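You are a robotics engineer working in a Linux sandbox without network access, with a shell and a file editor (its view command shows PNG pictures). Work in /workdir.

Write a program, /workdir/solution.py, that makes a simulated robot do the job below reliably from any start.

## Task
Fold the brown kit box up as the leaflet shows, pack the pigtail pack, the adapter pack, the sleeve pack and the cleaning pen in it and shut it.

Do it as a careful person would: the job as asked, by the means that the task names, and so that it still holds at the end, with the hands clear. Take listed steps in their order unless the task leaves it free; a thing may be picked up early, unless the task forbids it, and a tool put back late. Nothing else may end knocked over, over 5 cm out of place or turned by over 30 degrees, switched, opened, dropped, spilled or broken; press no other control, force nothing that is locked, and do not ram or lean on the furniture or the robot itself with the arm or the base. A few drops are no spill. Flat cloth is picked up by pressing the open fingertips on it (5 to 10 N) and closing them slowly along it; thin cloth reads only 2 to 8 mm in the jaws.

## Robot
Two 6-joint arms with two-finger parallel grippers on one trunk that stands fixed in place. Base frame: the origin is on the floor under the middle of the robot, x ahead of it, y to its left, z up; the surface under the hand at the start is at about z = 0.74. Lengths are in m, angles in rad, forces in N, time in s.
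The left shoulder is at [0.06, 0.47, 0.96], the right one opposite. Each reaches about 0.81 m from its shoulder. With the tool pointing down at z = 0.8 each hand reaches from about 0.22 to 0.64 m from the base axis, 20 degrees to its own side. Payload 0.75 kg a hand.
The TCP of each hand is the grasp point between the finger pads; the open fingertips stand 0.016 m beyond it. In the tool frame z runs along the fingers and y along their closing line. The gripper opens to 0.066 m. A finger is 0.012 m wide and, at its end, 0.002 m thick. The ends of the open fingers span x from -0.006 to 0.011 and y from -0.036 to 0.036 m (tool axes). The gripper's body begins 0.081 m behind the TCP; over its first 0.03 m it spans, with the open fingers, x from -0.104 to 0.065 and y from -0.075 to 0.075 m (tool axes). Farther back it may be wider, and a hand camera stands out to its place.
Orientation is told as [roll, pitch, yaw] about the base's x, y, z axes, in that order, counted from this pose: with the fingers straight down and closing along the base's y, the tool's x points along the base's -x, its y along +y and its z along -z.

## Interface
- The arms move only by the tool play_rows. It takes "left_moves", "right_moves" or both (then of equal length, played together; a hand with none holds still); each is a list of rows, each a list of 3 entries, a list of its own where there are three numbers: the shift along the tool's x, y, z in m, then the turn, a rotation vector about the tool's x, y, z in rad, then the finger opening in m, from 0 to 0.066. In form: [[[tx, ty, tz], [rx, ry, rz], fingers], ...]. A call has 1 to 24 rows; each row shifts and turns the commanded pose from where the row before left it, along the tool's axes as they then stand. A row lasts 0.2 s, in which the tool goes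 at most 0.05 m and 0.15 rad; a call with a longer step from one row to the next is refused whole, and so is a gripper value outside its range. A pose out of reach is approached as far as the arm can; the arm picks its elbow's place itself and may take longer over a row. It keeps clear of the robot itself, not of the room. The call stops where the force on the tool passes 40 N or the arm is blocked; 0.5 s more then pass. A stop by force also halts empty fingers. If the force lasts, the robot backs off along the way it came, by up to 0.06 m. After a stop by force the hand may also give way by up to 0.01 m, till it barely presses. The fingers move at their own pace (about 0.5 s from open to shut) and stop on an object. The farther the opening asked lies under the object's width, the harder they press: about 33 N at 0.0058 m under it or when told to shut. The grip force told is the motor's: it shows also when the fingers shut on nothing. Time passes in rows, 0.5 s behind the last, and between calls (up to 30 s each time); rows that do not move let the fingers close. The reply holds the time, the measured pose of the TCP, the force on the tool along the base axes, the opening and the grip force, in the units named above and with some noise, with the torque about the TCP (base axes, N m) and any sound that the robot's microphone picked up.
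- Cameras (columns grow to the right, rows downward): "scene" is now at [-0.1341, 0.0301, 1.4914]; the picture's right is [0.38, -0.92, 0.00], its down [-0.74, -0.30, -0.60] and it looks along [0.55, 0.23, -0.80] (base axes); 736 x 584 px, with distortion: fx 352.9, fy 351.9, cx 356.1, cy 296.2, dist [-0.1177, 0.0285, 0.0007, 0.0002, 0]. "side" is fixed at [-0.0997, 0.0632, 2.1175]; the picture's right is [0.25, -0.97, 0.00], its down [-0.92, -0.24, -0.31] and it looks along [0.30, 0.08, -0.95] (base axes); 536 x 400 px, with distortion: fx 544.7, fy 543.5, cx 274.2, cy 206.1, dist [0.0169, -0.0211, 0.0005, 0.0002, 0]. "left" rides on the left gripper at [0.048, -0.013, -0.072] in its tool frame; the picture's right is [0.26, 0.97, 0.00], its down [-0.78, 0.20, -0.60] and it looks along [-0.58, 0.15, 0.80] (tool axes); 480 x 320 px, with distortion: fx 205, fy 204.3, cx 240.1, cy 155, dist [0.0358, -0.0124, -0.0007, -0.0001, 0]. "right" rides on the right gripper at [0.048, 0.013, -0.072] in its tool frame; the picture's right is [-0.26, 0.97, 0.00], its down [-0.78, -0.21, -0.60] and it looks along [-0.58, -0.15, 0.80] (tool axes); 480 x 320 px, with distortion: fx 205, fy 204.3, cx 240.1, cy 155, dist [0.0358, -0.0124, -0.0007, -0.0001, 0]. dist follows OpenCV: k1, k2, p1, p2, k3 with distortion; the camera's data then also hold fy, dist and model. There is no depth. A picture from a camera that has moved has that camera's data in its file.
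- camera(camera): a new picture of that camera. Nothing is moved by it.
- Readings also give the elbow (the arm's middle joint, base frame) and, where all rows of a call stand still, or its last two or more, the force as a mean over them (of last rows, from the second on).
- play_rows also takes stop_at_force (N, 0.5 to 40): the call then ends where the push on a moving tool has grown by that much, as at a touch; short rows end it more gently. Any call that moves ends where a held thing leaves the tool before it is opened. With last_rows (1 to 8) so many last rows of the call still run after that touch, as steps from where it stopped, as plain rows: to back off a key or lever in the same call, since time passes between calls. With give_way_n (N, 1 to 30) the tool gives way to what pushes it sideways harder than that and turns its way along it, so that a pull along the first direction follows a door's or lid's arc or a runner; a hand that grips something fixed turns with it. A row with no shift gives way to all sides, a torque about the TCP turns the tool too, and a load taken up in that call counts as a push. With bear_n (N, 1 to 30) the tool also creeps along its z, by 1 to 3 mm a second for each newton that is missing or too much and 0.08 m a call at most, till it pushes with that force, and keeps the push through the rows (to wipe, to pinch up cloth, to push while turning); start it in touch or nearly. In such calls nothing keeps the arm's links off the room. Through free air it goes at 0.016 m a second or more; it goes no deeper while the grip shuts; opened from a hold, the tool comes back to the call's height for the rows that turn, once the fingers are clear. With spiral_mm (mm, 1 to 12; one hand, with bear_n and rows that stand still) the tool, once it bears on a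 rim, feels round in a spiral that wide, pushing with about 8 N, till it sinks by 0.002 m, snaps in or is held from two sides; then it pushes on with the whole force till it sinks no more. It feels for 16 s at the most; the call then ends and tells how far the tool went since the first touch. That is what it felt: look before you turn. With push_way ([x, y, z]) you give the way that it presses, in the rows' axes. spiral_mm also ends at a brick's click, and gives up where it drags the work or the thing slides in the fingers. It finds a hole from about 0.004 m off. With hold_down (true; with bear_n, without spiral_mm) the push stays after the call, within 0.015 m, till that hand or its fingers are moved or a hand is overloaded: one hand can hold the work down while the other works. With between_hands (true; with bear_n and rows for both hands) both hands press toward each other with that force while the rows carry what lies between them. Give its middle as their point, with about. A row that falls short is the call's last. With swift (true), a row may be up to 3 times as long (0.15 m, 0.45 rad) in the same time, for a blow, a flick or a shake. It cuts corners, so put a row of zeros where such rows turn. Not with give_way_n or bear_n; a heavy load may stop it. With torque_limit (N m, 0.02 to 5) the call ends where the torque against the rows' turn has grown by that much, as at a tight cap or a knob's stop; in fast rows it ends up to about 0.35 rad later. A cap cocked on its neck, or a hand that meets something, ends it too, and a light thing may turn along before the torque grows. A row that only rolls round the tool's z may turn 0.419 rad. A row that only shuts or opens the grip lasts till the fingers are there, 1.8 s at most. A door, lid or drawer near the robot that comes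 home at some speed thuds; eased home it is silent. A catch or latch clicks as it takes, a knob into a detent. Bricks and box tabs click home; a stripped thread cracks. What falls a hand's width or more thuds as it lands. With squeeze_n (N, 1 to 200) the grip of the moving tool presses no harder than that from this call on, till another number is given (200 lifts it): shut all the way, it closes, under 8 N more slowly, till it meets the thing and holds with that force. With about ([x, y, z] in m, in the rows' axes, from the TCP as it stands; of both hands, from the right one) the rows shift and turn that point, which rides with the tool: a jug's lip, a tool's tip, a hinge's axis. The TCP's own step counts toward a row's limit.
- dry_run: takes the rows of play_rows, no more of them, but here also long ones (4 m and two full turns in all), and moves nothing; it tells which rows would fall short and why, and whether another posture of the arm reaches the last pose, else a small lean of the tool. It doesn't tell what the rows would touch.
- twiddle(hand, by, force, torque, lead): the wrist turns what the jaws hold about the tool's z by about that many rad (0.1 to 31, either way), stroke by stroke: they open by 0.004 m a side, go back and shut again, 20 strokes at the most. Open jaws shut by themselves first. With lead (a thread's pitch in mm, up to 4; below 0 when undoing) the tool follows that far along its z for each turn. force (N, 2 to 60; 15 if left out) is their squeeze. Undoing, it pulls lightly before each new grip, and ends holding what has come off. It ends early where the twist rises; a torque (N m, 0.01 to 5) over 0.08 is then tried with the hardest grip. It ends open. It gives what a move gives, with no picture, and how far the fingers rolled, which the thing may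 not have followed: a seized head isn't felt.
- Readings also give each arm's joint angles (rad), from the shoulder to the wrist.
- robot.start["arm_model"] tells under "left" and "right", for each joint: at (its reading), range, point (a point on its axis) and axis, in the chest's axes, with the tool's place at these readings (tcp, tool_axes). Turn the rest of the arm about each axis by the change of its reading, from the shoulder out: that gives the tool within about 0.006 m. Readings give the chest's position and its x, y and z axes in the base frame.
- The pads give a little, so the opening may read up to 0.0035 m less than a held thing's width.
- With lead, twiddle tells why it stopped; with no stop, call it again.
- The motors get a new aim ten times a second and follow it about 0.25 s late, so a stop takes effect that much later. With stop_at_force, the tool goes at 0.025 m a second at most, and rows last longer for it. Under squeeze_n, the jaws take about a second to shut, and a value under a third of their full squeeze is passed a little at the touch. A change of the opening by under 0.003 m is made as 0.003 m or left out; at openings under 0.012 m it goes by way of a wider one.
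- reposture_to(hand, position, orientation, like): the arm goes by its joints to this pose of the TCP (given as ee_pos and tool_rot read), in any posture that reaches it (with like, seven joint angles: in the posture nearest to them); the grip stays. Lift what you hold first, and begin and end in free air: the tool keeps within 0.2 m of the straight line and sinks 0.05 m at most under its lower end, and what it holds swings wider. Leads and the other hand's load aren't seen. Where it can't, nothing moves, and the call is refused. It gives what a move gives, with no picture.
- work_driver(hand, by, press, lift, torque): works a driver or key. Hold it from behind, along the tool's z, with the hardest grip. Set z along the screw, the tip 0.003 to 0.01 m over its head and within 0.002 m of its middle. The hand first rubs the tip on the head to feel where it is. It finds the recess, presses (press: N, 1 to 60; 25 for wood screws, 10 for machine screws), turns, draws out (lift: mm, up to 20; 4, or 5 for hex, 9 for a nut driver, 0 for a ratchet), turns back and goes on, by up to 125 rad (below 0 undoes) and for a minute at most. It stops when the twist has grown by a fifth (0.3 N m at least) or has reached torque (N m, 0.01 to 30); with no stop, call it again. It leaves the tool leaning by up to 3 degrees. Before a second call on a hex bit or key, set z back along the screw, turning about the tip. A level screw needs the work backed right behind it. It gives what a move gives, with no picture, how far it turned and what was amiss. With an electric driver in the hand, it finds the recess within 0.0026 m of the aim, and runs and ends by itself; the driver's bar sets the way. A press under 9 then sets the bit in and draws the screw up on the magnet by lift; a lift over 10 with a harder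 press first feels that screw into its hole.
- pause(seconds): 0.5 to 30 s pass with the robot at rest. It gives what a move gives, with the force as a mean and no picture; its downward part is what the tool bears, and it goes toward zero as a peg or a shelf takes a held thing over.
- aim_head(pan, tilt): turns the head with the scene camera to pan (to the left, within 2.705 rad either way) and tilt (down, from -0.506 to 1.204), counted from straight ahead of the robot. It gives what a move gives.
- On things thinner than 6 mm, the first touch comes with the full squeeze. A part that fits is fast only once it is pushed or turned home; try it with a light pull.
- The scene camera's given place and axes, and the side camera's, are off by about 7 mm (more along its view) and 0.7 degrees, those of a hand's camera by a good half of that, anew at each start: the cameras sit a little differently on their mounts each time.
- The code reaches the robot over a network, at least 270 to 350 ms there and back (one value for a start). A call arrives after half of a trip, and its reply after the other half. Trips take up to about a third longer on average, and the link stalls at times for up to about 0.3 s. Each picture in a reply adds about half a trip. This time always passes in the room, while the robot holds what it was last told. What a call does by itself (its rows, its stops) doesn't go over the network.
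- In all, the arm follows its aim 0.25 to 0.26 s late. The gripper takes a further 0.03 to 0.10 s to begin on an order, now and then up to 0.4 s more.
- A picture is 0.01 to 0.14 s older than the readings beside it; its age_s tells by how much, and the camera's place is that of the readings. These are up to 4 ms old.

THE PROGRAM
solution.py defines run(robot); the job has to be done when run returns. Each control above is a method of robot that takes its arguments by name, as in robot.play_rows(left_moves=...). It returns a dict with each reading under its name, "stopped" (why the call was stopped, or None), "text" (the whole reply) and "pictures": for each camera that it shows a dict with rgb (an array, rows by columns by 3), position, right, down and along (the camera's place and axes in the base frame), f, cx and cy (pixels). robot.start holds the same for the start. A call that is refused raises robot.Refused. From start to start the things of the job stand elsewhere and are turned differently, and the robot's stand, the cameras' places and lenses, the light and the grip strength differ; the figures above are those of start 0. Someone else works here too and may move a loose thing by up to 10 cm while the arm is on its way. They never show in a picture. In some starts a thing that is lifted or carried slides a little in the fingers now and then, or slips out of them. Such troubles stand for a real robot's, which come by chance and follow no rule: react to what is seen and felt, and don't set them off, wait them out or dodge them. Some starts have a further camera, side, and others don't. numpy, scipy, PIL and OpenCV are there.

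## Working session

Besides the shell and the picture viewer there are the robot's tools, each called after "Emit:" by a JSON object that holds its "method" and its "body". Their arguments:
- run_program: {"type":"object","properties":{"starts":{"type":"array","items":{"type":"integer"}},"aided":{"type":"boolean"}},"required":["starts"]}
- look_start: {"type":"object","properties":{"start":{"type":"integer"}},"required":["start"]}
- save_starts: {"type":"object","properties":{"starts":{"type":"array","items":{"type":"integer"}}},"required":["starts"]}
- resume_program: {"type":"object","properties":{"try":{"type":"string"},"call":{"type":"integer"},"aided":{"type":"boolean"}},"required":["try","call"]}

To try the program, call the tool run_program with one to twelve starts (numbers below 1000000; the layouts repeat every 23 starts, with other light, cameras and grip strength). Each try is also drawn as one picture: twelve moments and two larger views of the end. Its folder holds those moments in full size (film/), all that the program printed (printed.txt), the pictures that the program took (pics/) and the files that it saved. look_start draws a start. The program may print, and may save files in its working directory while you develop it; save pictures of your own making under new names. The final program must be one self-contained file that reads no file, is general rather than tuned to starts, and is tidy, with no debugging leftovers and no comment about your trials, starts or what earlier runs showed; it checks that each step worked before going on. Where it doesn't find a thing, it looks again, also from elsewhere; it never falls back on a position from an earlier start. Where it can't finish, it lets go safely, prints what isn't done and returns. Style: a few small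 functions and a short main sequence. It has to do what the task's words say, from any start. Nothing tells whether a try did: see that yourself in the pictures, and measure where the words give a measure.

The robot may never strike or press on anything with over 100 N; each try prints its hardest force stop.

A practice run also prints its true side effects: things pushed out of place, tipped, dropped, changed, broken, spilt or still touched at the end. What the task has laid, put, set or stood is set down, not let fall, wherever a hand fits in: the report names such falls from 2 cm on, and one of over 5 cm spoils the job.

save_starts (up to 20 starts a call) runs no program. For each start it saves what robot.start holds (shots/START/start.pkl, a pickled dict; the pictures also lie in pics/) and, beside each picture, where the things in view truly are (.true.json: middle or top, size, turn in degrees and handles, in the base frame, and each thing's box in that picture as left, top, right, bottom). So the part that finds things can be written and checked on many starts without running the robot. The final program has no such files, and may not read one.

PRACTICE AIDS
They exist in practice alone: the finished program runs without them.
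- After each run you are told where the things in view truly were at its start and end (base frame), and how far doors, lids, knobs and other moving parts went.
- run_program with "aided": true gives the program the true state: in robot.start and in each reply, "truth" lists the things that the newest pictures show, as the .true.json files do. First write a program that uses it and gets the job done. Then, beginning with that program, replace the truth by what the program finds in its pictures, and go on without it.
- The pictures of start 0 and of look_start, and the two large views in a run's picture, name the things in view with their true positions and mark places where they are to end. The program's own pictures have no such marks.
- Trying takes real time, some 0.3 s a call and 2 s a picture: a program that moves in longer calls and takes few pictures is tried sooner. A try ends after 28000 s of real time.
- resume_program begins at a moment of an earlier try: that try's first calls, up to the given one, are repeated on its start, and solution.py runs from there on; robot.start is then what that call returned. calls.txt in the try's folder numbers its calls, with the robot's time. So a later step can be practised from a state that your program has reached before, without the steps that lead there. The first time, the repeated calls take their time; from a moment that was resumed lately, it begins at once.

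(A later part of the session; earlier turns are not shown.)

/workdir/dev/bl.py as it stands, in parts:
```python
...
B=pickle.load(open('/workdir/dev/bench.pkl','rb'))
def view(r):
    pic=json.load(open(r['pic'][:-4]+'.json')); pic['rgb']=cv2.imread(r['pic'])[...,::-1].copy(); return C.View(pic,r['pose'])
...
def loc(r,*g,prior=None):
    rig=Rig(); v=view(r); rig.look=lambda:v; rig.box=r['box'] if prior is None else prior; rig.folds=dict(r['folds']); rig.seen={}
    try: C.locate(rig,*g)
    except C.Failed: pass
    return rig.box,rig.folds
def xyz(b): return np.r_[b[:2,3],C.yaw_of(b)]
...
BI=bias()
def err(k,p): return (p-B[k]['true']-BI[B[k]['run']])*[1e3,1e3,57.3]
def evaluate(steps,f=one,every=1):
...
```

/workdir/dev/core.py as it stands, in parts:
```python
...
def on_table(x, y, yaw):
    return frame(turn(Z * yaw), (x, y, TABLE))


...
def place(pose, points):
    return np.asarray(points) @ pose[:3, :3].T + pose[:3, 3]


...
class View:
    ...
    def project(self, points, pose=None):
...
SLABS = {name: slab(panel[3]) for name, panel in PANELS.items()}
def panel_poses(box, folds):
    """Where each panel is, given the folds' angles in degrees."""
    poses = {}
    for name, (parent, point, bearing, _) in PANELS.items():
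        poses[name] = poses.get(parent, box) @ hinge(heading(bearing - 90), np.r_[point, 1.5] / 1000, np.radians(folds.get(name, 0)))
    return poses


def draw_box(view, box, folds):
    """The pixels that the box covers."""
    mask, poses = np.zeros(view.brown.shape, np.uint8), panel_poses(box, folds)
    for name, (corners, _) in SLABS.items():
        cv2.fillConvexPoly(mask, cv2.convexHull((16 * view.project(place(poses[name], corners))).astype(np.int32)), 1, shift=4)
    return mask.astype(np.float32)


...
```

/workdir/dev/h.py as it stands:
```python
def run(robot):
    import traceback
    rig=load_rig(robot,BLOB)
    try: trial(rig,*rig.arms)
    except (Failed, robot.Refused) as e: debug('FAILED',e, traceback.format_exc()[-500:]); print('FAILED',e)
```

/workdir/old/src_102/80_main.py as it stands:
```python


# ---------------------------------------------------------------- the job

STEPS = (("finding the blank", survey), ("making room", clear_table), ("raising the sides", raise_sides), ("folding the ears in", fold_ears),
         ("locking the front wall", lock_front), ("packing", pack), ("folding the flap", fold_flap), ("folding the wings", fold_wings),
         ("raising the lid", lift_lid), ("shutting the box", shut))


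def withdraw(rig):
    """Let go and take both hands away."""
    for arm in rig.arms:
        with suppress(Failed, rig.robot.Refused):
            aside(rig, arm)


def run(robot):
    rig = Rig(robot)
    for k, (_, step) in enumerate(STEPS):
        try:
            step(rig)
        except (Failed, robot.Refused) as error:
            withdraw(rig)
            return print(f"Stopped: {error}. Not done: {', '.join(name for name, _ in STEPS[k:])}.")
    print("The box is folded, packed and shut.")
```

```bash
cd /workdir; cat src/10_geom.py src/20_arm.py src/59_moves.py
```

```text
import re
from contextlib import suppress
from functools import partial
from itertools import product
from typing import NamedTuple

import cv2
import numpy as np
from scipy.ndimage import map_coordinates
from scipy.optimize import least_squares
from scipy.spatial.transform import Rotation

TABLE = 0.74
CARD = 0.003
OPEN = 0.066
TIP = 0.017  # from the TCP to the fingertips
X, Y, Z = np.eye(3)


class Failed(Exception):
    """A step that did not work."""


def require(condition, fault):
    if not condition:
        raise Failed(fault)


# ---------------------------------------------------------------- geometry

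def turn(vector):
    return cv2.Rodrigues(np.asarray(vector, float))[0]


def turn_of(rotation):
    return Rotation.from_matrix(rotation).as_rotvec()


def frame(rotation=np.eye(3), position=(0, 0, 0)):
    pose = np.eye(4)
    pose[:3, :3], pose[:3, 3] = rotation, position
    return pose


def nudge(six):
    """The pose of a rotation vector and a shift."""
    return frame(turn(six[:3]), six[3:])


def between(a, b):
    """Rotation vector and shift from pose a to pose b, in the axes of a."""
    step = np.linalg.solve(a, b)
    return np.r_[turn_of(step[:3, :3]), step[:3, 3]]


def hinge(axis, point, angle):
    rotation = turn(np.asarray(axis) * angle)
    return frame(rotation, point - rotation @ point)


def on_table(x, y, yaw):
    return frame(turn(Z * yaw), (x, y, TABLE))


def yaw_of(pose):
    return np.arctan2(pose[1, 0], pose[0, 0])


def place(pose, points):
    return np.asarray(points) @ pose[:3, :3].T + pose[:3, 3]


def unit(v):
    return v / (np.linalg.norm(v, axis=-1, keepdims=True) + 1e-12)


def cos(degrees):
    return np.cos(np.radians(degrees))


def sin(degrees):
    return np.sin(np.radians(degrees))


def heading(degrees):
    return np.array([cos(degrees), sin(degrees), 0])


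def tool(spin=0, lean=0, toward=0):
    """Fingers down, spun about the vertical, then leant so that they point toward a bearing (degrees)."""
    leaning = turn(np.cross(heading(toward), Z) * np.radians(lean))
    return leaning @ turn(Z * np.radians(spin)) @ np.diag([-1.0, 1, -1])


def tip_at(point, rotation, side=0.0):
    """The tool pose that puts the fingertips (or a point aside of them along tool y) at a point."""
    return frame(rotation, np.asarray(point) - rotation @ (0, side, TIP))


# ---------------------------------------------------------------- arms

JOINTS = [0, 1, 3, 4, 5, 6]
SLACK = np.array([2.9, 11.3, 7.3, 2.5, 3.5, 2]) * 1e-3  # how far each joint trails its command
STIFFNESS = np.array([43, 265, 227, 78, 37, 10.4])  # N m per rad
FIRM = 12  # beyond this downward push, in N, a change of the push takes up no more slack
PLATFORM = (0.175, 0.85)  # the x and z within which the robot's own platform lies


def hand_points(poses, grip):
    """The outermost points of the fingers and the gripper's body at tool poses."""
    hand = np.array([(x, s * y, z) for s in (-1, 1) for x, y, z in (
        (0, grip / 2 + 0.002, TIP), (0, grip / 2 + 0.031, -0.033), (0.03, grip / 2 + 0.037, -0.06), (-0.03, grip / 2 + 0.037, -0.06),
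        (0, 0.08, -0.08), (0.065, 0.03, -0.08), (-0.104, 0.03, -0.08))])
    return hand @ np.swapaxes(poses[..., :3, :3], -1, -2) + poses[..., None, :3, 3]


def stop_row(reply):
    """How many rows of a stopped call were played to their end."""
    found = re.search(r"row (\d+)", reply["stopped"])
    return int(found.group(1)) - 1 if found else 0


class Mark(NamedTuple):
    """A true tool pose, the force that the fingertips are to put on things there, and the opening."""
    pose: np.ndarray
    push: np.ndarray = np.zeros(3)
    grip: float = None

    def toward(self, other, part):
        step = between(self.pose, other.pose)
        grip = None if other.grip is None else self.grip + (other.grip - self.grip) * part
        return Mark(self.pose @ nudge(step * part), self.push + (other.push - self.push) * part, grip)


class Arm:
    """One arm's kinematics, with the errors of its readings and what it was last told."""

    def __init__(self, name, reading):
        model = reading["arm_model"][name]
        chest = np.array(reading["chest position"])
        self.name = name
        self.axes = unit(np.array(model["axis"])[JOINTS])
        self.points = np.array(model["point"])[JOINTS] + chest
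        self.rest = np.array(model["at"])[JOINTS]
        self.limits = np.array(model["range"])[JOINTS]
        self.home = frame(turn(turn_of(np.transpose(model["tool_axes"]))), model["tcp"] + chest)
        self.offset, self.bias = np.zeros((2, 6))
        self.grip = OPEN
        self.read(reading)
        self.mount = np.linalg.solve(self.read_pose, camera_pose(reading["pictures"][name]))
        self.restart()

    def chain(self, q):
        """The tool's pose, the joints' axes and a point on each."""
        pose, axes, points = np.eye(4), [], []
        for axis, point, angle in zip(self.axes, self.points, q - self.rest):
            axes.append(pose[:3, :3] @ axis)
            points.append(place(pose, point))
            pose = pose @ hinge(axis, point, angle)
        return pose @ self.home, np.array(axes), np.array(points)

    def solve(self, pose, q):
        """The joint angles near q for a tool pose, or None."""
        for _ in range(40):
            now, axes, points = self.chain(q)
            miss = np.r_[turn_of(pose[:3, :3] @ now[:3, :3].T), pose[:3, 3] - now[:3, 3]]
            if np.abs(miss).max() < 2e-5:
                return q
            jac = np.c_[axes, np.cross(axes, now[:3, 3] - points)].T
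            step = np.linalg.solve(jac.T @ jac + 1e-6 * np.eye(6), jac.T @ miss)
            q = q + step * min(1, 0.4 / np.abs(step).max())
        return None

    def read(self, reading):
        rotation = Rotation.from_euler("xyz", reading[self.name + "_tool_rot"]).as_matrix()
        self.read_pose = frame(rotation @ tool(), reading[self.name + "_ee_pos"])
        self.q = np.array(reading[self.name + "_joint angles"])[JOINTS]
        finer = self.solve(self.read_pose, self.q)
        if finer is not None and np.abs(finer - self.q).max() < 0.02:
            self.q = finer
        self.force = np.array(reading[self.name + "_force"])
        self.width, self.grip_force = reading[self.name + "_grip_width"], reading[self.name + "_grip_force"]

    def restart(self):
        """The commanded pose is the measured one: at the start and after a stop."""
        self.slack, self.bend, self.lead = np.zeros((3, 6))
        self.push = np.zeros(3)
        self.catch_up()

    def catch_up(self):
        """Reckon the commanded pose from the measured one."""
        self.command, self.aim = self.chain(self.q + self.lead)[0], self.q

    def learn(self):
        """At rest in free air, what the joints fall short by tells how much more to lead them."""
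        self.bias = self.bias + 0.3 * np.clip(self.aim - self.q, -0.025, 0.025)

    @property
    def pose(self):
        """Where the tool truly is."""
        return self.chain(self.q + self.offset)[0]

    @property
    def goal(self):
        """Where the tool is meant to be."""
        return self.chain(self.aim + self.offset)[0]

    def within_limits(self, q):
        return q is not None and np.all(np.abs(q - self.offset - self.limits.mean(1)) < np.ptp(self.limits, axis=1) / 2 - 0.04)

    def posture(self, pose):
        """The true joint angles for a tool pose with the wrist unflipped, or None."""
        for spin in (0, 2, -2):
            q = self.solve(pose, np.r_[self.rest[:3], 0, 1.2, spin])
            if q is not None:
                q[5] = (q[5] + np.pi) % (2 * np.pi) - np.pi
                if self.within_limits(q) and q[4] > 0.15:
                    return q
        return None

    def at_ease(self, pose):
        """Whether a pose is reached with the wrist neither stretched out nor rolled to its end."""
        q = self.posture(pose)
        return q is not None and q[4] > 0.2 and abs(q[5]) < 2.7

    def plan(self, marks, step):
        """Joint readings, pushes and openings, row by row, on straight lines through marks."""
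        last, q, path = Mark(self.goal, self.push, self.grip), self.aim + self.offset, []
        for mark in marks:
            mark = mark if isinstance(mark, Mark) else Mark(mark)
            mark = mark._replace(grip=last.grip if mark.grip is None else mark.grip)
            leg = self.straight(q, last, mark, step) or [(joints, mark.push, mark.grip) for joints in self.swing(q, mark.pose)]
            last, q = mark, leg[-1][0]
            path += [(joints - self.offset, push, grip) for joints, push, grip in leg]
        return path

    def straight(self, q, start, end, step):
        """The rows from one mark to the next, or None where the joints can't follow or the turn is wide."""
        turning, shift = np.linalg.norm(between(start.pose, end.pose).reshape(2, 3), axis=1)
        count, leg = 1 + int(max(shift / step, turning / min(0.12, 16 * step), np.linalg.norm(end.push - start.push) / 3.1)), []
        for part in np.arange(1, count + 1) / count:
            now = start.toward(end, part)
            q = self.solve(now.pose, q)
            if turning > 1.5 or not self.within_limits(q):
                return None
            leg.append((q, now.push, now.grip))
        return leg

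    def swing(self, q, pose):
        """Rows for a wide turn in free air: it goes by the joints, so that the wrist turns the right way round, and arches a little."""
        def arched(part):
            joints = q + part * (end - q)
            over = self.chain(joints)[0]
            over[2, 3] = max(over[2, 3], np.interp(part, (0, 1), heights) + 0.025 * np.sin(np.pi * part))
            higher = self.solve(over, joints)
            return higher if self.within_limits(higher) else joints

        end = self.posture(pose)
        heights = [self.chain(q)[0][2, 3], pose[2, 3]]
        if end is None or min(heights) < TABLE + 0.075:
            raise Failed(f"the {self.name} hand does not reach {pose[:3, 3].round(3)}")
        poses = [self.chain(arched(part))[0] for part in np.linspace(0, 1, 9)]
        steps = np.array([between(a, b) for a, b in zip(poses, poses[1:])])
        count = 1 + int(8 * np.linalg.norm(steps.reshape(-1, 2, 3) / [[0.13], [0.038]], axis=2).max())
        return [arched(part) for part in np.arange(1, count + 1) / count]

    def row(self, q, push, grip):
        """The row that takes the joints to q, led by their slack, by the shoulder's sag and by what a push bends them."""
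        pose, axes, points = self.chain(q)
        levers = np.cross(axes, place(pose, Z * TIP) - points)
        bend = levers @ push / STIFFNESS
        self.slack = np.clip(self.slack + (q - self.aim + (bend - self.bend) * (push[2] > -FIRM)) / 0.003, -1, 1)
        self.bend, self.push, self.grip = bend, push, grip
        self.lead = bend + self.slack * SLACK + self.bias
        reach = np.linalg.norm(place(pose, Z * -0.1)[:2] - points[1, :2])
        self.lead[1] += (reach - 0.37) * (0.03 * self.slack[1] - 0.047) - 0.003
        command = self.chain(q + self.lead)[0]
        nearest = min((x for x, _, z in hand_points(command, grip) if z < PLATFORM[1]), default=1)
        command[0, 3] += max(0, min(PLATFORM[0] + 0.005 - nearest, pose[0, 3] - command[0, 3] + 0.01))
        step = between(self.command, command)
        step *= min(1, 0.049 / (np.linalg.norm(step[3:]) + 1e-9), 0.149 / (np.linalg.norm(step[:3]) + 1e-9))
        self.command, self.aim = self.command @ nudge(step), q
        return [step[3:].tolist(), step[:3].tolist(), float(self.grip)]


class Rig:
    """The robot: its two arms, its cameras and what is known of the box."""

    def __init__(self, robot):
        self.robot = robot
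        self.left, self.right = self.arms = [Arm(name, robot.start) for name in ("left", "right")]
        self.head_error = np.eye(4)
        self.box, self.folds = on_table(0.35, 0.15, 0), {"back wall": 0, "lid": 0}
        self.leaflet, self.items, self.packed = None, {}, set()
        self.site = self.holder = None
        self.heard = ""

    def note(self, reply):
        self.reply = reply
        self.heard += reply["text"]
        for arm in self.arms:
            arm.read(reply)
        return reply

    def move(self, paths, step=0.035, wait=0, **options):
        """Take each arm through its poses. Tells whether the way was gone without a stop."""
        plans = {arm: arm.plan(marks, step) for arm, marks in paths.items()}
        count = max(map(len, plans.values())) + wait
        for first in range(0, count, 24):
            rows = {arm.name + "_moves": [arm.row(*plan[min(k, len(plan) - 1)]) for k in range(first, min(first + 24, count))]
                    for arm, plan in plans.items()}
            reply = self.note(self.robot.play_rows(**rows, **options))
            log(self, rows, options)
            if reply["stopped"]:
                return self.resume({arm: plan[min(first + stop_row(reply), len(plan) - 1):] for arm, plan in plans.items()}, step, wait)
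            if "out of reach" in reply["text"]:
                self.regain(plans)
                self.reply = reply
                return False
        return True

    def resume(self, rest, step, wait):
        """A stop slackens both arms, so a hand that held presses again. If the stop came from a press, the move goes on with a lighter one."""
        reply = self.reply
        eased = [arm for arm in self.arms if arm.name + " hand" in reply["stopped"] and arm.push[2] < (-FIRM if arm in rest else 0)]
        holding = {arm: [(arm.aim, arm.push, arm.grip)] for arm in self.arms if arm not in rest and arm.push.any()}
        for arm in self.arms:
            arm.restart()
        holding, rest = ({arm: [Mark(arm.chain(q + arm.offset)[0], push * (0.85 if arm in eased else 1), grip) for q, push, grip in plan]
                          for arm, plan in plans.items()} for plans in (holding, rest))
        if holding:
            self.move(holding, 0.004)
        self.reply = reply
        return bool(eased) and self.move(rest, 1.5 * step, wait)

    def regain(self, moved):
        """After a row that fell short, only free air tells where the command is."""
        for arm in moved:
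            arm.catch_up()
        if any(arm.push.any() for arm in moved):
            self.move({arm: [arm.goal, frame(position=0.05 * Z) @ arm.goal] for arm in moved}, 0.01, wait=2)
            self.regain(moved)

    def go(self, arm, *poses, grip=None, step=0.035, wait=0):
        """Move one arm through free air."""
        arm.grip = arm.grip if grip is None else grip
        if not self.move({arm: poses}, step, wait):
            raise Failed(f"the {arm.name} hand was stopped on its way: {self.reply['stopped']}")

    def look(self, arm=None):
        """A picture from a hand, or from the head."""
        name = arm.name if arm else "scene"
        reply = self.robot.camera(camera=name)
        picture, self.heard = reply["pictures"][name], self.heard + reply["text"]
        view = View(picture, arm.pose @ arm.mount if arm else camera_pose(picture) @ self.head_error, arm)
        log_look(self, reply, view)
        return view


# ---------------------------------------------------------------- moves about the box (lengths in mm, angles in degrees)

def spot(base, point, rotation, side=0.0):
    """The tool pose with the fingertips, or a point aside of them, at a point of a frame."""
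    return base @ tip_at(np.divide(point, 1000), rotation, side / 1000)


def pushing(pose, base, force, grip=None):
    return Mark(pose, base[:3, :3] @ force, grip)


def raised(pose, height):
    """The pose straight above, with the fingertips at least so high over the table."""
    return frame(pose[:3, :3], pose[:3, 3] + Z * max(0, TABLE + height / 1000 - place(pose, Z * TIP)[2]))


def work(rig, arm, marks, step, **options):
    """Take one hand through marks, by so many mm a row."""
    if not rig.move({arm: marks}, step / 1000, **options):
        raise Failed(f"the {arm.name} hand was stopped: {rig.reply['stopped']}")


def set_grip(rig, arm, opening, squeeze=200):
    arm.grip = min(opening / 1000, OPEN)
    rig.move({arm: [Mark(arm.goal, arm.push)]}, wait=2 if squeeze == 200 else 8, squeeze_n=squeeze)


def let_go(rig, arm):
    """Ease off what a hand presses on."""
    if arm.push.any():
        work(rig, arm, [arm.goal, frame(position=0.01 * Z) @ arm.goal], 5)


def hop(rig, arm, pose, grip, height=85):
    """Go up, over and down to a pose."""
    let_go(rig, arm)
    rig.go(arm, raised(arm.goal, height))
    rig.go(arm, raised(pose, height), grip=grip)
    work(rig, arm, [pose], 16)
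    arm.learn()


def backed(pose, distance):
    return pose @ frame(position=-distance * Z)


def release(rig, arm, grip):
    """Stop pushing, open the fingers and draw them back."""
    if arm.push.any():
        work(rig, arm, [arm.goal], 5)
    set_grip(rig, arm, 1000 * grip)
    rig.go(arm, backed(arm.goal, 0.025), raised(backed(arm.goal, 0.025), 90), step=0.02)


def aside(rig, arm):
    """Take a hand out of the way."""
    let_go(rig, arm)
    if np.linalg.norm(between(arm.goal, parked(arm))) > 0.05:
        rig.go(arm, raised(arm.goal, 110), parked(arm))


def withdraw(rig):
    """Let go and take both hands away, last the one that holds the box down."""
    for arm in sorted(rig.arms, key=lambda arm: -arm.push[2]):
        with suppress(Failed, rig.robot.Refused):
            if arm.goal[2, 3] < TABLE + 0.12:
                release(rig, arm, arm.width + 0.02 * (arm.width > 0.001))
        with suppress(Failed, rig.robot.Refused):
            aside(rig, arm)


def other(rig, arm):
    return rig.left if arm is rig.right else rig.right


class Hold(NamedTuple):
    """Where and how a hand presses the box on the table with shut fingertips."""
    hand: str
    point: tuple
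    rotation: np.ndarray
    force: float = 20

    def on(self, rig):
        return getattr(rig, self.hand), spot(np.eye(4), self.point, self.rotation), 0

    def pose(self, rig, box):
        """The tool's pose for a pose of the box, in another attitude where the hand has no room."""
        tip = place(box, np.divide(self.point, 1000))
        rotation = reaching(rig, getattr(rig, self.hand), [tip], box[:3, :3] @ self.rotation)
        if rotation is None:
            raise Failed(f"the {self.hand} hand does not reach the box")
        return tip_at(tip, rotation)


def press(rig, arm, pose, force):
    """Press down at a pose; the second half of the force is set by what the first half reads."""
    work(rig, arm, [Mark(pose, arm.push), Mark(pose, -force / 2 * Z)], 4, wait=1)
    more = np.clip(force + 4 - arm.force[2], -4, force / 2 + 2)
    work(rig, arm, [Mark(pose, arm.push - more * Z)], 4)
    debug('   pressed', arm.name, force, round(more, 1), arm.force)


def hold(rig, how):
    """Press on the box, after a last look from just above whether it is still there."""
    arm = getattr(rig, how.hand)
    for _ in range(3):
        hop(rig, arm, frame(position=0.014 * Z) @ how.pose(rig, rig.box), 0, max(85, how.point[2] + 50))
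        if locate(rig) < 0.015:
            return press(rig, arm, spot(rig.box, how.point, rig.box[:3, :3].T @ arm.goal[:3, :3]), how.force)
    raise Failed("the box does not stay in its place")


def brace(rig, arm, base, force=7):
    """Let a hand that presses on the card lean against a push that will come toward a crease."""
    work(rig, arm, [Mark(arm.goal, arm.push[2] * Z + force * base[:3, 0])], 4, wait=1)
    work(rig, arm, [Mark(arm.goal, arm.push + np.clip(0.7 * (arm.force[2] - 24), -4, 6) * Z)], 4)


def slide(rig, holds, target):
    """Draw the box to a pose with the hands that press on it, each led by the table's friction."""
    way, paths = between(rig.box, target), {}
    parts = np.linspace(0, 1, 2 + int((np.linalg.norm(way[3:]) + 0.25 * abs(way[2])) / 0.008))
    for how in holds:
        arm = getattr(rig, how.hand)
        tips = np.array([place(rig.box @ nudge(way * part) @ np.linalg.solve(rig.box, arm.goal), Z * TIP) for part in parts])
        turning = between(arm.goal, how.pose(rig, target))[:3]
        poses = [tip_at(tip, arm.goal[:3, :3] @ turn(turning * part)) for tip, part in zip(tips, parts)]
        leads = 0.3 * unit(np.gradient(tips, axis=0))
        paths[arm] = [Mark(pose, how.force * lead + arm.push[2] * Z) for pose, lead in zip(poses, leads)] + [Mark(poses[-1], arm.push[2] * Z)]
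    rig.move(paths, 0.012)
    rig.box = target


def bring(rig, site, holder, helper=None, within=0.007):
    """Slide the box to a site and keep hold of it there. It takes a second hand to turn it."""
    arm, rig.site, rig.holder = getattr(rig, holder.hand), site, holder
    for _ in range(4):
        if not arm.push.any() or np.linalg.norm(1000 * place(np.linalg.solve(rig.box, arm.pose), Z * TIP) - holder.point) > 12:
            hold(rig, holder)
        target = station(rig, site, helper is not None)
        if abs(between(rig.box, target)[2]) > np.radians(4):
            hold(rig, helper)
            slide(rig, [holder, helper], target)
            aside(rig, other(rig, arm))
        elif off_site(rig, site) > within:
            slide(rig, [holder], station(rig, site))
        else:
            return
        locate(rig)
    require(off_site(rig, site) < 0.02, "the box could not be slid")
```

```bash
cd /workdir; cat src/70_pack.py src/75_close.py src/80_main.py
```

```text
# ---------------------------------------------------------------- packing

SLOTS = {"pigtail pack": (-36, -30), "adapter pack": (-38, 51), "sleeve pack": (40, -30), "cleaning pen": (10, 28)}


def sight_items(rig, names, arm=None):
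    """How well each of some items fits beside the box in a new picture, and its pose."""
    view = rig.look(arm)
    return Plan(view, clutter(rig, view)).find(names)


def loose(rig):
    return [name for name in ITEMS if name not in rig.packed]


def find_items(rig):
    """Look for the loose items with the head, and from several places with a hand for those that the head doesn't see."""
    for arm in rig.arms:
        aside(rig, arm)
    found = sight_items(rig, loose(rig))
    hidden = [name for name, (score, _) in found.items() if score < 0.3]
    for x, y, spin in ((0.27, -0.15, 180), (0.27, -0.28, 150), (0.27, 0, -170), (0.4, -0.15, 180), (0.4, -0.3, 150)):
        if any(found[name][0] < 0.45 for name in hidden):
            rig.go(rig.right, frame(tool(spin, 15, spin + 180), (x, y, 0.96)), wait=1)
            closer = sight_items(rig, loose(rig), rig.right)
            found.update({name: closer[name] for name in hidden if closer[name][0] > found[name][0]})
    rig.items = {name: pose for name, (score, pose) in found.items() if score > 0.15}
    debug('items', {n[:3]: p.round(3) for n, p in rig.items.items()})


def off_walls(rig, pose):
    """How far the edges of fingers that reach into the tray are from its front wall and its back ears."""
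    tip, *edges = place(np.linalg.solve(rig.box, pose), [(0, 0, TIP), (-0.023, 0, -0.033), (0.023, 0, -0.033)])
    return 0.078 - max(abs(y) for _, y, _ in edges) if np.abs(tip).max() < 0.09 else 1


def plan_carry(rig, name, targets):
    """The best way to take an item to one of some poses: the arm, the opening, the grasp on the item and the pose at the end."""
    item, ways = on_table(*rig.items[name]), []
    for arm, target, spin, lean, tilt, along, gap in product(rig.arms, targets, (0, 180), (20, -20, 0, 27, -27), (0, 9, -9), (0, 0.015, -0.015), (0.02, 0.01)):
        grip = min(ITEMS[name][1] / 1000 + gap, OPEN)
        grasp = tip_at((along, 0, 0.006), tool(spin, lean))
        tilted = hinge(X, Z * 0.006, np.radians(tilt)) @ grasp
        fingers = place(item, [(along + x, s * (grip / 2 + 0.01), 0) for s in (-1, 1) for x in (-0.008, 0.008)])
        margin = min(room(rig, arm, np.array([item @ tilted, target @ grasp]), grip).min(), off_items(rig, fingers, name).min() + 0.006,
                     off_walls(rig, target @ grasp))
        if margin > 0:
            cost = abs(between(item, target)[2]) / 1000 - min(margin, 0.01) + abs(tilt) / 3000 + abs(along) / 5 + abs(lean) / 30000 - gap / 5 + 0.002 * (arm is rig.left)
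            ways.append((cost, arm, grip, tilted, target @ grasp))
    for _, arm, grip, grasp, end in sorted(ways, key=lambda way: way[0]):
        if all(map(arm.at_ease, (raised(backed(item @ grasp, 0.075), 110), item @ grasp, raised(end, 85), end))):
            return arm, grip, grasp, end
    return None


def holds(arm, name):
    return -0.006 < arm.width - ITEMS[name][1] / 1000 < 0.004


def pick(rig, name, targets):
    """Grip an item after a close look; gives the arm and the pose in which it sets the item on a target, or None."""
    for _ in range(3):
        way, before = plan_carry(rig, name, targets), rig.items[name]
        if way is None:
            return None
        arm, grip, grasp, end = way
        aside(rig, other(rig, arm))
        hop(rig, arm, backed(on_table(*before) @ grasp, 0.075), grip, 110)
        score, rig.items[name] = sight_items(rig, loose(rig), arm)[name]
        if score < 0.15:
            return None
        moved = between(on_table(*before), on_table(*rig.items[name]))
        rig.items[name][2] = before[2] + (moved[2] + np.pi / 2) % np.pi - np.pi / 2
        if np.linalg.norm(moved[3:]) < 0.015 and abs(rig.items[name][2] - before[2]) < 0.25:
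            start = on_table(*rig.items[name]) @ grasp
            if rig.move({arm: [backed(start, 0.03), start]}, 0.015, wait=1):
                snap(rig, 'at item', arm, on_table(*rig.items[name]))
                set_grip(rig, arm, 0, 12)
                snap(rig, 'gripped', arm, on_table(*rig.items[name]))
                if holds(arm, name):
                    return arm, end
            return release(rig, arm, grip)


def carry(rig, name, targets):
    """Pick an item up and set it down at one of some poses, or back if the box is moved meanwhile. Tells whether it is in the tray."""
    picked = pick(rig, name, targets)
    if picked is None:
        return False
    (arm, end), start = picked, picked[0].goal
    over = rig.move({arm: [raised(start, 85), raised(end, 85)]}, 0.025)
    if holds(arm, name):
        way = [raised(end, 25), end] if over and locate(rig) < 0.012 else [raised(start, 85), raised(start, 25), start]
        rig.move({arm: way}, 0.012, wait=1)
    snap(rig, 'put', arm)
    inside = np.abs(between(rig.box, arm.pose)[3:5]).max() < 0.085
    release(rig, arm, ITEMS[name][1] / 1000 + 0.008)
    return inside


def slots(rig, name):
    return [rig.box @ frame(turn(Z * yaw), np.r_[SLOTS[name], 3] / 1000) for yaw in (np.pi / 2, -np.pi / 2)]


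def draw_nearer(rig, name):
    """Press on an item that no grasp reaches and draw it a little toward where the hands reach well."""
    top = np.r_[rig.items[name][:2], TABLE + ITEMS[name][2] / 1000 + 0.002]
    ends = [top + 0.05 * heading(bearing) for bearing in range(0, 360, 15)]
    end = min(ends, key=lambda end: np.linalg.norm(end[:2] - (0.38, -0.13)) - min(off_items(rig, end, name), 0.04) / 2)
    arm = rig.right if reaching(rig, rig.right, (top, end)) is not None else rig.left
    rotation = reaching(rig, arm, (top, end))
    if rotation is None:
        raise Failed(f"the {name} is out of reach")
    aside(rig, other(rig, arm))
    hop(rig, arm, tip_at(top + 0.015 * Z, rotation), 0)
    press(rig, arm, tip_at(top, rotation), 7)
    lead = 7 * (0.4 * unit(end - top) - Z)
    rig.move({arm: [Mark(tip_at(top, rotation), lead), Mark(tip_at(end, rotation), lead)]}, 0.008, wait=1)
    snap(rig, 'drawn', arm)
    aside(rig, arm)


def move_item(rig, name, targets):
    """Bring an item to one of some poses, or else nearer. Tells whether it is in the tray."""
    if plan_carry(rig, name, targets) is None:
        return draw_nearer(rig, name)
    return carry(rig, name, targets)


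def outline(name, poses):
    """Points round an item that lies at each x, y and yaw."""
    half = np.add(ITEMS[name][:2], (40 * (name == "cleaning pen"), 0)) / 2000
    rim = np.array([(x * half[0], y * half[1], 0) for x, y in product((-1, 0, 1), repeat=2)])
    return np.array([place(on_table(*pose), rim) for pose in np.reshape(poses, (-1, 3))])


def off_work(site, points):
    """How far points are from the room that the blank and the hands need at a site."""
    x, y, _ = np.moveaxis(place(np.linalg.inv(site), points), -1, 0)
    return np.minimum(np.maximum(np.abs(x - 0.025) - 0.19, -0.17 - y), np.maximum(np.abs(x - 0.025) - 0.13, -0.265 - y))


def free_spots(rig, name, site, table):
    """Some poses for an item that are out of the way and on the table, whose known part is given as a polygon."""
    poses = np.array(list(product(np.arange(0.26, 0.56, 0.015), np.arange(-0.3, 0.1, 0.015), np.arange(4) * np.pi / 4)))
    points = outline(name, poses)
    inside = np.array([cv2.pointPolygonTest(table, (x, y), True) for x, y, _ in poses])
    margin = np.min([off_work(site, points).min(1) - 0.005, off_work(rig.box, points).min(1) + 0.05, off_items(rig, points, name).min(1) - 0.02,
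                     off_leaflet(rig, points).min(1) - 0.03, inside + 0.035], 0)
    cost = np.linalg.norm(poses[:, :2] - (0.38, -0.13), axis=1) / 20 - np.minimum(margin, 0.012)
    return [on_table(*poses[k]) @ frame(turn(Z * half)) for k in np.argsort(cost)[:4] if margin[k] > -0.005 for half in (0, np.pi)]


def clear_table(rig):
    """Move the items that lie where the blank is to be folded."""
    site = station(rig, side_site(rig, "far"), True)
    find_items(rig)
    known = [place(rig.box, RIM), place(rig.leaflet, [(0, -0.2, 0), (0, 0.2, 0)])] + [outline(*item)[0] for item in rig.items.items()]
    table = cv2.convexHull(np.vstack(known)[:, :2].astype(np.float32))
    for _ in range(8):
        blocking = sorted((off_work(site, outline(name, pose)).min(), name) for name, pose in rig.items.items())
        moves = [(name, spots) for gap, name in blocking if gap < 0 and (spots := free_spots(rig, name, site, table))]
        debug('blocking', [(round(g, 3), n) for g, n in blocking if g < 0], [(n, s[0][:2, 3]) for n, s in moves])
        if not moves:
            break
        move_item(rig, *moves[0])
        find_items(rig)
    aside(rig, rig.right)


def pack_one(rig):
    """Slide the tray to where the right hand reaches into it, and put the nearest item in."""
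    site = Site(0.34, 0.07, [(rig.right, spot(np.eye(4), (0, 51, 9), tool(90, 20, 90)), OPEN)])
    locate(rig)
    if off_site(rig, site) > 0.02:
        aside(rig, rig.right)
        bring(rig, site, LID)
        rig.items = {}
    if not rig.items:
        find_items(rig)
    require(rig.items, "not found: " + ", ".join(loose(rig)))
    name = max(rig.items, key=lambda name: rig.items[name][1])
    if move_item(rig, name, slots(rig, name)):
        rig.packed.add(name)
        del rig.items[name]
    else:
        rig.items = {}


def pack(rig):
    """Put the items in, and look that none is left on the table."""
    rig.items = {}
    for _ in range(14):
        if loose(rig):
            pack_one(rig)
    aside(rig, rig.right)
    things(rig)
    if not loose(rig):
        rig.packed -= {name for name, (score, _) in sight_items(rig, ITEMS).items() if score > 0.3}
    require(not loose(rig), "not packed: " + ", ".join(loose(rig)))


# ---------------------------------------------------------------- the lid

WALL_TOP = Hold("right", (0, -89, 57), tool(0, 35, 90), 15)
BEHIND = spot(np.eye(4), (-30, 385, 16), tool(0, 52, -90))


def on_lid(x, y=208):
    return Hold("right", (x, y, 6), tool(70, 35, 80))


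def fold_flap(rig):
    """Crease the flap only so far that it stays springy: it is what keeps the lid shut."""
    site = Site(0.36, -0.11, [on_lid(0, 200).on(rig)])
    bring(rig, site, LID, WALL_TOP)
    aside(rig, rig.left)
    bring(rig, site, on_lid(0, 200))
    fold(rig, "flap", 44.2, -90, 115, leans=(25, 45))


def fold_wing(rig, end):
    """Fold a wing flat onto the lid, so that it springs back no further than upright."""
    s = ENDS[end]
    edge = finger(crease_frame(np.eye(4), end + " wing", 10 * s), tool(90 * s), 51, 0).pose
    bring(rig, Site(0.374 - 0.014 * s, -0.11, [(rig.left, edge, 0.056), on_lid(-35 * s).on(rig)]), on_lid(-35 * s))
    fold(rig, end + " wing", 43.2, 90 * s, 178, (10 * s, 22 * s), 12)


def on_panel(name, point, back, lid, flap=0):
    """Where a point of the flat blank is when the back wall, the lid and the flap stand at some angles."""
    return 1000 * place(panel_poses(np.eye(4), {"back wall": back, "lid": lid, "flap": flap})[name], np.divide(point, 1000))


def on_wing(back):
    """The tool's pose on the box for holding the near wing when the back wall stands at an angle."""
    rotation = turn(X * np.radians(back)) @ turn(Y * np.radians(10)) @ tool(-90, np.interp(back, (0, 40), (-15, 20)) - back, 90)
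    return spot(np.eye(4), on_panel("lid", (-83.5, 245, 22), back, 0), rotation)


def lift_lid(rig):
    """Take the lid by its near wing and raise it with the back wall, so that it stays ajar of the table."""
    left = rig.left
    bring(rig, Site(0.375, -0.11, [(left, on_wing(0), 0.04), WALL_TOP.on(rig)]), WALL_TOP, LID)
    hop(rig, left, rig.box @ on_wing(0), 0.04, 100)
    set_grip(rig, left, 0, 8)
    snap(rig, 'pinched', left)
    require(left.width > 0.001, "the wing is not between the fingers")
    work(rig, left, [rig.box @ on_wing(back) for back in (5, 10, 20, 30, 40, 50, 60, 66, 50, 40, 30, 20)], 12, wait=1)
    set_grip(rig, left, 30)
    rig.go(left, backed(left.goal, 0.06))
    hop(rig, left, rig.box @ BEHIND, 0, 140)
    locate(rig, {"back wall": 15})
    snap(rig, 'behind', left)
    require(rig.folds["back wall"] > 7, "the lid does not stay raised")


def lid_angle(rig):
    """Look how far the lid has come over: 0 when it lies flat, 180 when it is shut."""
    guesses = ((90, 90, 90), (85, 70, 60), (85, 52, 45), (65, 45, 60), (42, 32, 60), (15, 0, 60))
    locate(rig, *(dict(zip(("back wall", "lid", "flap"), guess)) for guess in guesses))
    return rig.folds["back wall"] + rig.folds["lid"]


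def swing_lid(rig):
    """Get under the lid and push it over the tray, which the other hand holds down till the flap comes near."""
    left, right = rig.arms
    low = tool(0, 44, 90)

    def behind_lid(t, force=1.5, gap=2):
        back = min(0.88 * t, 90)
        point = on_panel("lid", (-35, 289.5, -gap - 24 * np.tan(np.radians(max(0, 60 - t)))), back, t - back)
        rotation = tool(0, np.interp(t, (30, 70, 130, 160), (52, 60, 58, 50)), -90)
        return pushing(spot(rig.box, point, rotation), rig.box, force * np.array([0, -sin(t), cos(t)]))

    if not right.push.any():
        lid_angle(rig)
        hop(rig, left, rig.box @ BEHIND, 0, 140)
        hop(rig, right, spot(rig.box, (0, -160, 90), low), 0)
    let_go(rig, right)
    if rig.folds["back wall"] + rig.folds["lid"] < 135:
        work(rig, right, [spot(rig.box, (0, -89, 68), low)], 8)
        press(rig, right, spot(rig.box, (0, -89, 58), low), 9)
    work(rig, left, [spot(rig.box, (-30, 305, 16), tool(0, 52, -90))] + [behind_lid(t) for t in (25, 35, 45, *range(60, 141, 10), 147)], 12, wait=1)
    snap(rig, '147', left)
    if right.push.any():
        let_go(rig, right)
        work(rig, right, [spot(rig.box, (0, -110, 76), low), spot(rig.box, (0, -160, 90), low)], 8)
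    work(rig, left, [behind_lid(153), behind_lid(158)], 10, wait=1)
    rig.folds["back wall"] = 90
    require(locate(rig, {"lid": 67, "flap": 60}) < 0.02, "the lid has not come over the tray")
    snap(rig, '158', left)
    rig.go(right, spot(rig.box, (25, -160, 150), tool(0, 25, 90)), frame(position=(0, -0.01, 0.03)) @ straddle(rig, 68, 55).pose, grip=straddle(rig, 68, 55).grip)
    work(rig, right, [straddle(rig, 69, 55)], 6, wait=1)
    snap(rig, 'on flap', right)
    work(rig, left, [behind_lid(158, 0), behind_lid(158, 0, 25)], 8)


def straddle(rig, lid, flap, down=30):
    """The mark with one finger on the lid and the other on its flap."""
    on_top, in_front = on_panel("lid", (25, 292, -1), 90, lid), on_panel("flap", (25, 318.3 + down, -1), 90, lid, flap)
    _, ahead, up = on_top - in_front
    return Mark(spot(rig.box, (on_top + in_front) / 2, tool(0, np.degrees(np.arctan2(up, ahead)), 90)), grip=np.hypot(ahead, up) / 1000)


def insert_flap(rig):
    """Bend the flap in and lower it behind the front wall; if it lands on the wall, the hand is held up and bends it further."""
    right = rig.right
    for bend in (118, 130, 130):
        for stage in ((70, 72), (71, 95), (72, bend), (76, bend - 3), (80, bend - 12, 22)):
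            work(rig, right, [straddle(rig, *stage)], 4, wait=1)
        held_up = 1000 * (right.pose - right.goal)[2, 3] + right.force[2]
        snap(rig, 'in %.1f' % held_up, right)
        if held_up < 10:
            return
    raise Failed("the flap does not go in")


def tuck(rig):
    """Put the flap in and press the lid home, with the other hand behind the back wall."""
    left, right = rig.arms
    rear = tool(90, 35, -90)

    def on_top(lid, lean, grip, force=2):
        return pushing(spot(rig.box, on_panel("lid", (25, 292, -1), 90, lid), tool(0, lean, 90), grip / 2), rig.box, (0, 0, -force), grip / 1000)

    rig.go(left, frame(position=0.09 * rig.box[:3, 1]) @ left.goal, spot(rig.box, (20, 125, 110), rear), spot(rig.box, (20, 118, 45), rear), grip=0.06)
    work(rig, left, [spot(rig.box, (20, 102, 42), rear)], 6, wait=1)
    snap(rig, 'backed', left)
    insert_flap(rig)
    for mark in (on_top(81, 25, 42), on_top(84, 10, 42), on_top(87, 0, 40), on_top(90, 0, 36), on_top(90, 0, 36, 8)):
        work(rig, right, [mark], 4, wait=1)
    snap(rig, 'home', right)
    work(rig, right, [right.goal, raised(right.goal, 70)], 5)
    aside(rig, right)
    work(rig, left, [spot(rig.box, (20, 125, 45), rear)], 10)
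    aside(rig, left)


def shut(rig):
    swing_lid(rig)
    tuck(rig)
    snap(rig, 'shut', rig.left)
    require(lid_angle(rig) > 171, "the lid does not stay shut")


# ---------------------------------------------------------------- the job

STEPS = {
    "find the blank": survey,
    "make room": clear_table,
    "place the blank": place_blank,
    "raise the far side": partial(raise_side, end="far"),
    "raise the near side": partial(raise_side, end="near"),
    "fold the ears in": fold_ears,
    "crease the wall top": crease_wall_top,
    "lock the front wall": lock_front,
    "pack the items": pack,
    "fold the flap": fold_flap,
    "fold the far wing": partial(fold_wing, end="far"),
    "fold the near wing": partial(fold_wing, end="near"),
    "raise the lid": lift_lid,
    "shut the box": shut}


def attempt(rig, name):
    """Try a step a few times, with the hands taken away in between. Tells whether it worked."""
    for _ in range(4):
        try:
            STEPS[name](rig)
            return True
        except (Failed, rig.robot.Refused) as fault:
            debug('FAILED', name, fault, __import__('traceback').format_exc()[-400:] if 'stopped' in str(fault) else '')
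            print(f"Could not {name}: {fault}.")
            withdraw(rig)
    return False


def run(robot):
    rig, names = Rig(robot), list(STEPS)
    for k, name in enumerate(names):
        if not attempt(rig, name):
            return print("Not done:", ", ".join(names[k:]))
    print("The box is folded, packed and shut.")
```

```bash
cd /workdir; ./mk.py >/dev/null; cd dev; cat pv.py | head -60; OMP_NUM_THREADS=1 python3 - <<'E'
from bl import *
E=evaluate(['pack','fold_flap','far_wing','near_wing','lift_lid'])
pickle.dump(E,open('E0.pkl','wb'))
for k,e in E.items():
    if np.hypot(*e[:2])>8: print(k,B[k]['run'],B[k]['step'],round(B[k]['t']),e.round(),'prior',err(k,xyz(B[k]['box'])).round(), 'tilt',round(B[k]['tilt'],1))
E
```

```text
"""saved scene pictures of a run, with the state that the program had then"""
import sys,glob,json,pickle,os,numpy as np,cv2
sys.path.insert(0,'/workdir/dev')
import core as C
C.debug=lambda *a:None
def recs(f):
    out=[]; f=open(f,'rb')
    try:
        while 1: out.append(pickle.load(f))
    except EOFError: return out
class Run:
    def __init__(s,run):
        s.d=glob.glob('/workdir/runs/%s*'%run)[0]
        times=[float(l.split()[1]) for l in open(s.d+'/calls.txt') if 'camera' in l]
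        pics=[p for p in sorted(glob.glob(s.d+'/pics/*.png'),key=lambda p:int(os.path.basename(p).split('_')[0])) if '/000_' not in p]
        s.pics=list(zip(times[-len(pics):],pics)); s.moves=recs(s.d+'/moves.pkl')
        f=[f for f in glob.glob(s.d+'/*.pkl') if not f.endswith(('moves.pkl','looks.pkl','survey.pkl'))][0]
        s.rest=pickle.load(open(f,'rb'))['rest']
    def at(s,t,cam='scene'):
        t,p=[(a,p) for a,p in s.pics if a>=t-.5 and cam in p][0]
        pic=json.load(open(p[:-4]+'.json')); pic['rgb']=cv2.imread(p)[...,::-1].copy()
        m=[m for m in s.moves if m['t']<=t][-1]
        return C.View(pic,C.camera_pose(pic)@s.rest['head_error']),m['box'],dict(m['rest']['folds'])
def overlay(view,box,folds,k=3):
    im=cv2.resize(view.rgb[...,::-1],None,fx=k,fy=k,interpolation=cv2.INTER_CUBIC); P=C.panel_poses(box,folds); al=[]
    for n,(c,_) in C.SLABS.items():
        p=(view.project(C.place(P[n],c[:len(c)//2]))+.5)*k; al.append(p); cv2.polylines(im,[p.astype(np.int32)],True,(255,255,0),1,cv2.LINE_AA)
    for n,m in C.match_outline(view,box,folds,2).items():
        for r in m: cv2.circle(im,tuple(((r[3:5]+.5)*k).astype(int)),2,(0,0,255),-1)
    al=np.vstack(al); x0,y0=np.maximum(al.min(0).astype(int)-50,0); x1,y1=al.max(0).astype(int)+50
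    return im[y0:y1,x0:x1]
pack       n=331 median [-1.1  0.3 -0.5] 90%: 4.2 mm 1.3 deg; >5: 24 >8: 23 >12: 10
fold_flap  n=155 median [ 0.8  1.2 -0.3] 90%: 10.1 mm 1.3 deg; >5: 29 >8: 21 >12: 8
far_wing   n= 81 median [1.6 1.  0.1] 90%: 17.4 mm 2.8 deg; >5: 23 >8: 11 >12: 10
near_wing  n=123 median [2.2 1.4 0.5] 90%: 8.3 mm 1.2 deg; >5: 23 >8: 13 >12: 4
lift_lid   n= 61 median [-0.   1.  -0.9] 90%: 7.2 mm 5.8 deg; >5: 18 >8: 4 >12: 0
0.45 s each
64 113_start107 far_wing 905 [20.  1.  3.] prior [ 4.  0. -0.] tilt 0
65 113_start107 far_wing 910 [20.  1.  3.] prior [20.  1.  3.] tilt 0
120 113_start93 pack 592 [15.  5.  4.] prior [-4. -1. -1.] tilt 0
123 113_start93 pack 658 [17.  4.  3.] prior [-0.  1.  0.] tilt 0
127 113_start93 pack 727 [15.  4.  3.] prior [-4. -0. -1.] tilt 0
128 113_start93 pack 741 [17.  3.  3.] prior [15.  4.  3.] tilt 0
134 113_start93 pack 824 [14.  5.  3.] prior [-1.  0. -0.] tilt 0
135 113_start93 pack 837 [16.  3.  2.] prior [14.  5.  3.] tilt 0
144 113_start93 pack 942 [15.  5.  3.] prior [-2. -0. -1.] tilt 0
151 113_start93 fold_flap 1030 [-4.  8. -1.] prior [-1.  0. -0.] tilt 0
169 113_start93 near_wing 1302 [-10.  -1.  -1.] prior [ 6. -1.  0.] tilt 0
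227 113_start97 fold_flap 699 [-2.  8. -1.] prior [-2.  0. -0.] tilt 0
229 113_start97 fold_flap 719 [ 1. 10. -1.] prior [ 1.  2. -0.] tilt 0
230 113_start97 fold_flap 727 [ 0. 11. -1.] prior [-3.  4. -1.] tilt 0
231 113_start97 fold_flap 730 [ 1. 10. -1.] prior [-1. 10. -1.] tilt 0
234 113_start97 fold_flap 754 [ 2. 11.  0.] prior [1. 1. 0.] tilt 0
249 113_start97 near_wing 927 [ 2. 11.  1.] prior [ 2. -0.  1.] tilt 0
250 113_start97 near_wing 930 [ 2. 11.  1.] prior [ 2. 11.  1.] tilt 0
393 114_start121 fold_flap 882 [ 2.  9. -1.] prior [  4. -23.   1.] tilt 0
408 114_start121 near_wing 1084 [ 6. 10. -0.] prior [5. 0. 0.] tilt 0
415 114_start121 lift_lid 1190 [ 5.  6. -6.] prior [ 2. -0. -1.] tilt 0
462 114_start131 pack 641 [14.  2.  3.] prior [-2.  1. -1.] tilt 0
485 114_start131 fold_flap 890 [-2. 11. -1.] prior [-2.  2. -1.] tilt 0
493 114_start131 near_wing 1026 [ 1. 11.  1.] prior [-4.  2. -0.] tilt 0
562 114_start133 fold_flap 950 [-8.  2. -2.] prior [-11.   0.  -2.] tilt 0
564 114_start133 fold_flap 971 [ 0. 11.  1.] prior [-0.  7. -2.] tilt 0
640 114_start135 fold_flap 850 [ 7. 10.  1.] prior [6. 3. 0.] tilt 0
641 114_start135 fold_flap 867 [ 7. 10.  1.] prior [ 7. 10.  1.] tilt 0
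642 114_start135 fold_flap 870 [ 7. 10.  1.] prior [ 7. 10.  1.] tilt 0
643 114_start135 far_wing 906 [8. 4. 1.] prior [ 8. 10.  1.] tilt 0
650 114_start135 near_wing 985 [8. 3. 1.] prior [ 3.  3. -2.] tilt 0
655 114_start135 lift_lid 1075 [-0. 11. -7.] prior [ 2.  2. -0.] tilt 0
701 114_start136 pack 660 [21.  5.  4.] prior [-2.  0. -1.] tilt 0
805 115_start117 lift_lid 1048 [-7.  9. -8.] prior [-5. -0. -1.] tilt 0
892 115_start118 lift_lid 1196 [ 6.  7. -5.] prior [ 1.  2. -0.] tilt 0
1021 116_start126 pack 632 [-2.  9. -1.] prior [-3. -0. -1.] tilt 0
1110 116_start127 fold_flap 845 [17.  1.  4.] prior [2. 3. 0.] tilt 0
1167 116_start129 pack 643 [-2.  8. -1.] prior [-17. -25.  -3.] tilt 0
1168 116_start129 pack 650 [1. 8. 0.] prior [-3.  7. -1.] tilt 0
1169 116_start129 pack 658 [-3.  9. -1.] prior [-9.  5. -2.] tilt 0
1170 116_start129 pack 664 [-3.  9. -1.] prior [-3.  9. -1.] tilt 0
1171 116_start129 pack 685 [-4.  9. -1.] prior [-3.  9. -1.] tilt 0
1172 116_start129 pack 685 [-3.  9. -1.] prior [-4.  9. -1.] tilt 0
1174 116_start129 pack 715 [17.  4.  4.] prior [0. 0. 0.] tilt 0
1175 116_start129 pack 725 [-4.  9. -1.] prior [17.  4.  4.] tilt 0
1176 116_start129 pack 730 [-4.  9. -1.] prior [-4.  9. -1.] tilt 0
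1177 116_start129 pack 740 [-4.  9. -1.] prior [-4.  9. -1.] tilt 0
1180 116_start129 pack 787 [-3.  9. -1.] prior [-2.  0. -0.] tilt 0
1183 116_start129 pack 830 [-4. 10. -1.] prior [-1.  1.  0.] tilt 0
1184 116_start129 fold_flap 837 [-4. 10. -1.] prior [-1.  1.  0.] tilt 0
1188 116_start129 fold_flap 872 [-2. 10. -1.] prior [ 1.  3. -3.] tilt 0
1189 116_start129 fold_flap 879 [-3. 10. -2.] prior [-2. 11. -1.] tilt 0
1193 116_start129 fold_flap 924 [17.  2.  3.] prior [3. 3. 0.] tilt 0
1194 116_start129 fold_flap 941 [18.  2.  3.] prior [17.  2.  3.] tilt 0
1195 116_start129 fold_flap 944 [15. 12.  3.] prior [17.  4. -0.] tilt 0
1196 116_start129 fold_flap 948 [16. 13.  2.] prior [15. 10.  3.] tilt 0
1197 116_start129 far_wing 985 [22.  8.  5.] prior [16. 12.  2.] tilt 0
1198 116_start129 far_wing 992 [15.  7.  3.] prior [22. 11.  3.] tilt 0
1199 116_start129 far_wing 995 [16. 14.  2.] prior [17.  6.  4.] tilt 0
1200 116_start129 far_wing 998 [17. 13.  3.] prior [16. 14.  2.] tilt 0
1201 116_start129 far_wing 1002 [19.  8.  3.] prior [ 8. 18.  5.] tilt 0
1202 116_start129 far_wing 1020 [19.  7.  4.] prior [15.  7.  2.] tilt 0
1203 116_start129 far_wing 1026 [16.  9.  3.] prior [14.  4.  1.] tilt 0
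1204 116_start129 far_wing 1030 [16.  6.  3.] prior [12. 11.  4.] tilt 0
1205 116_start129 near_wing 1072 [-4.  9. -0.] prior [14.  5.  2.] tilt 0
1210 116_start129 near_wing 1111 [18.  9.  5.] prior [3. 2. 1.] tilt 0
1212 116_start129 near_wing 1118 [18.  9.  5.] prior [ 1.  0. -3.] tilt 0
1213 116_start129 near_wing 1122 [ 3. 10.  1.] prior [22.  0.  7.] tilt 0
1214 116_start129 near_wing 1130 [ 3. 11.  0.] prior [ 2. 11.  1.] tilt 0
1217 116_start129 near_wing 1156 [12. 10.  4.] prior [3. 2. 1.] tilt 0
1221 116_start129 near_wing 1186 [18. 11.  6.] prior [1. 2. 1.] tilt 0
1461 116_start138 pack 633 [-1. 11. -0.] prior [-5.  1. -1.] tilt 0
```

```bash
cd /workdir/dev; OMP_NUM_THREADS=1 python3 - <<'E'
from bl import *
def panel(k):
    r=B[k]; v=view(r); b,fo=loc(r)
    tb=C.on_table(*(r['true']+BI[r['run']]))
    P=C.panel_poses(tb,fo); al=np.vstack([v.project(C.place(P[n],c)) for n,(c,_) in C.SLABS.items()]); x0,y0=np.maximum(al.min(0).astype(int)-25,0); x1,y1=al.max(0).astype(int)+25
    ims=[v.rgb[...,::-1], cv2.applyColorMap((np.clip(v.brown/0.5,0,1)*255).astype(np.uint8),cv2.COLORMAP_TURBO)*(1-.6*v.hidden[...,None])]
    out=[]
    for im in ims:
        im=cv2.resize(np.array(im,np.uint8)[y0:y1,x0:x1],None,fx=2.2,fy=2.2,interpolation=cv2.INTER_CUBIC); out.append(im)
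    im=out[0].copy()
    for bb,col in((tb,(0,255,0)),(b,(0,0,255))):
        m=cv2.resize(C.draw_box(v,bb,fo)[y0:y1,x0:x1],None,fx=2.2,fy=2.2); cs,_=cv2.findContours((m>.5).astype(np.uint8),cv2.RETR_LIST,cv2.CHAIN_APPROX_NONE); cv2.drawContours(im,cs,-1,col,1)
    out.append(im); im=np.hstack(out); c=np.zeros((330,1900,3),np.uint8); c[:min(330,im.shape[0]),:min(1900,im.shape[1])]=im[:330,:1900]; cv2.putText(c,str(k),(5,20),0,.6,(0,255,0),2); return c
cv2.imwrite('a.png',np.vstack([panel(k) for k in (120,230,1174,1177)]))
E
```

```text
(no output)
```

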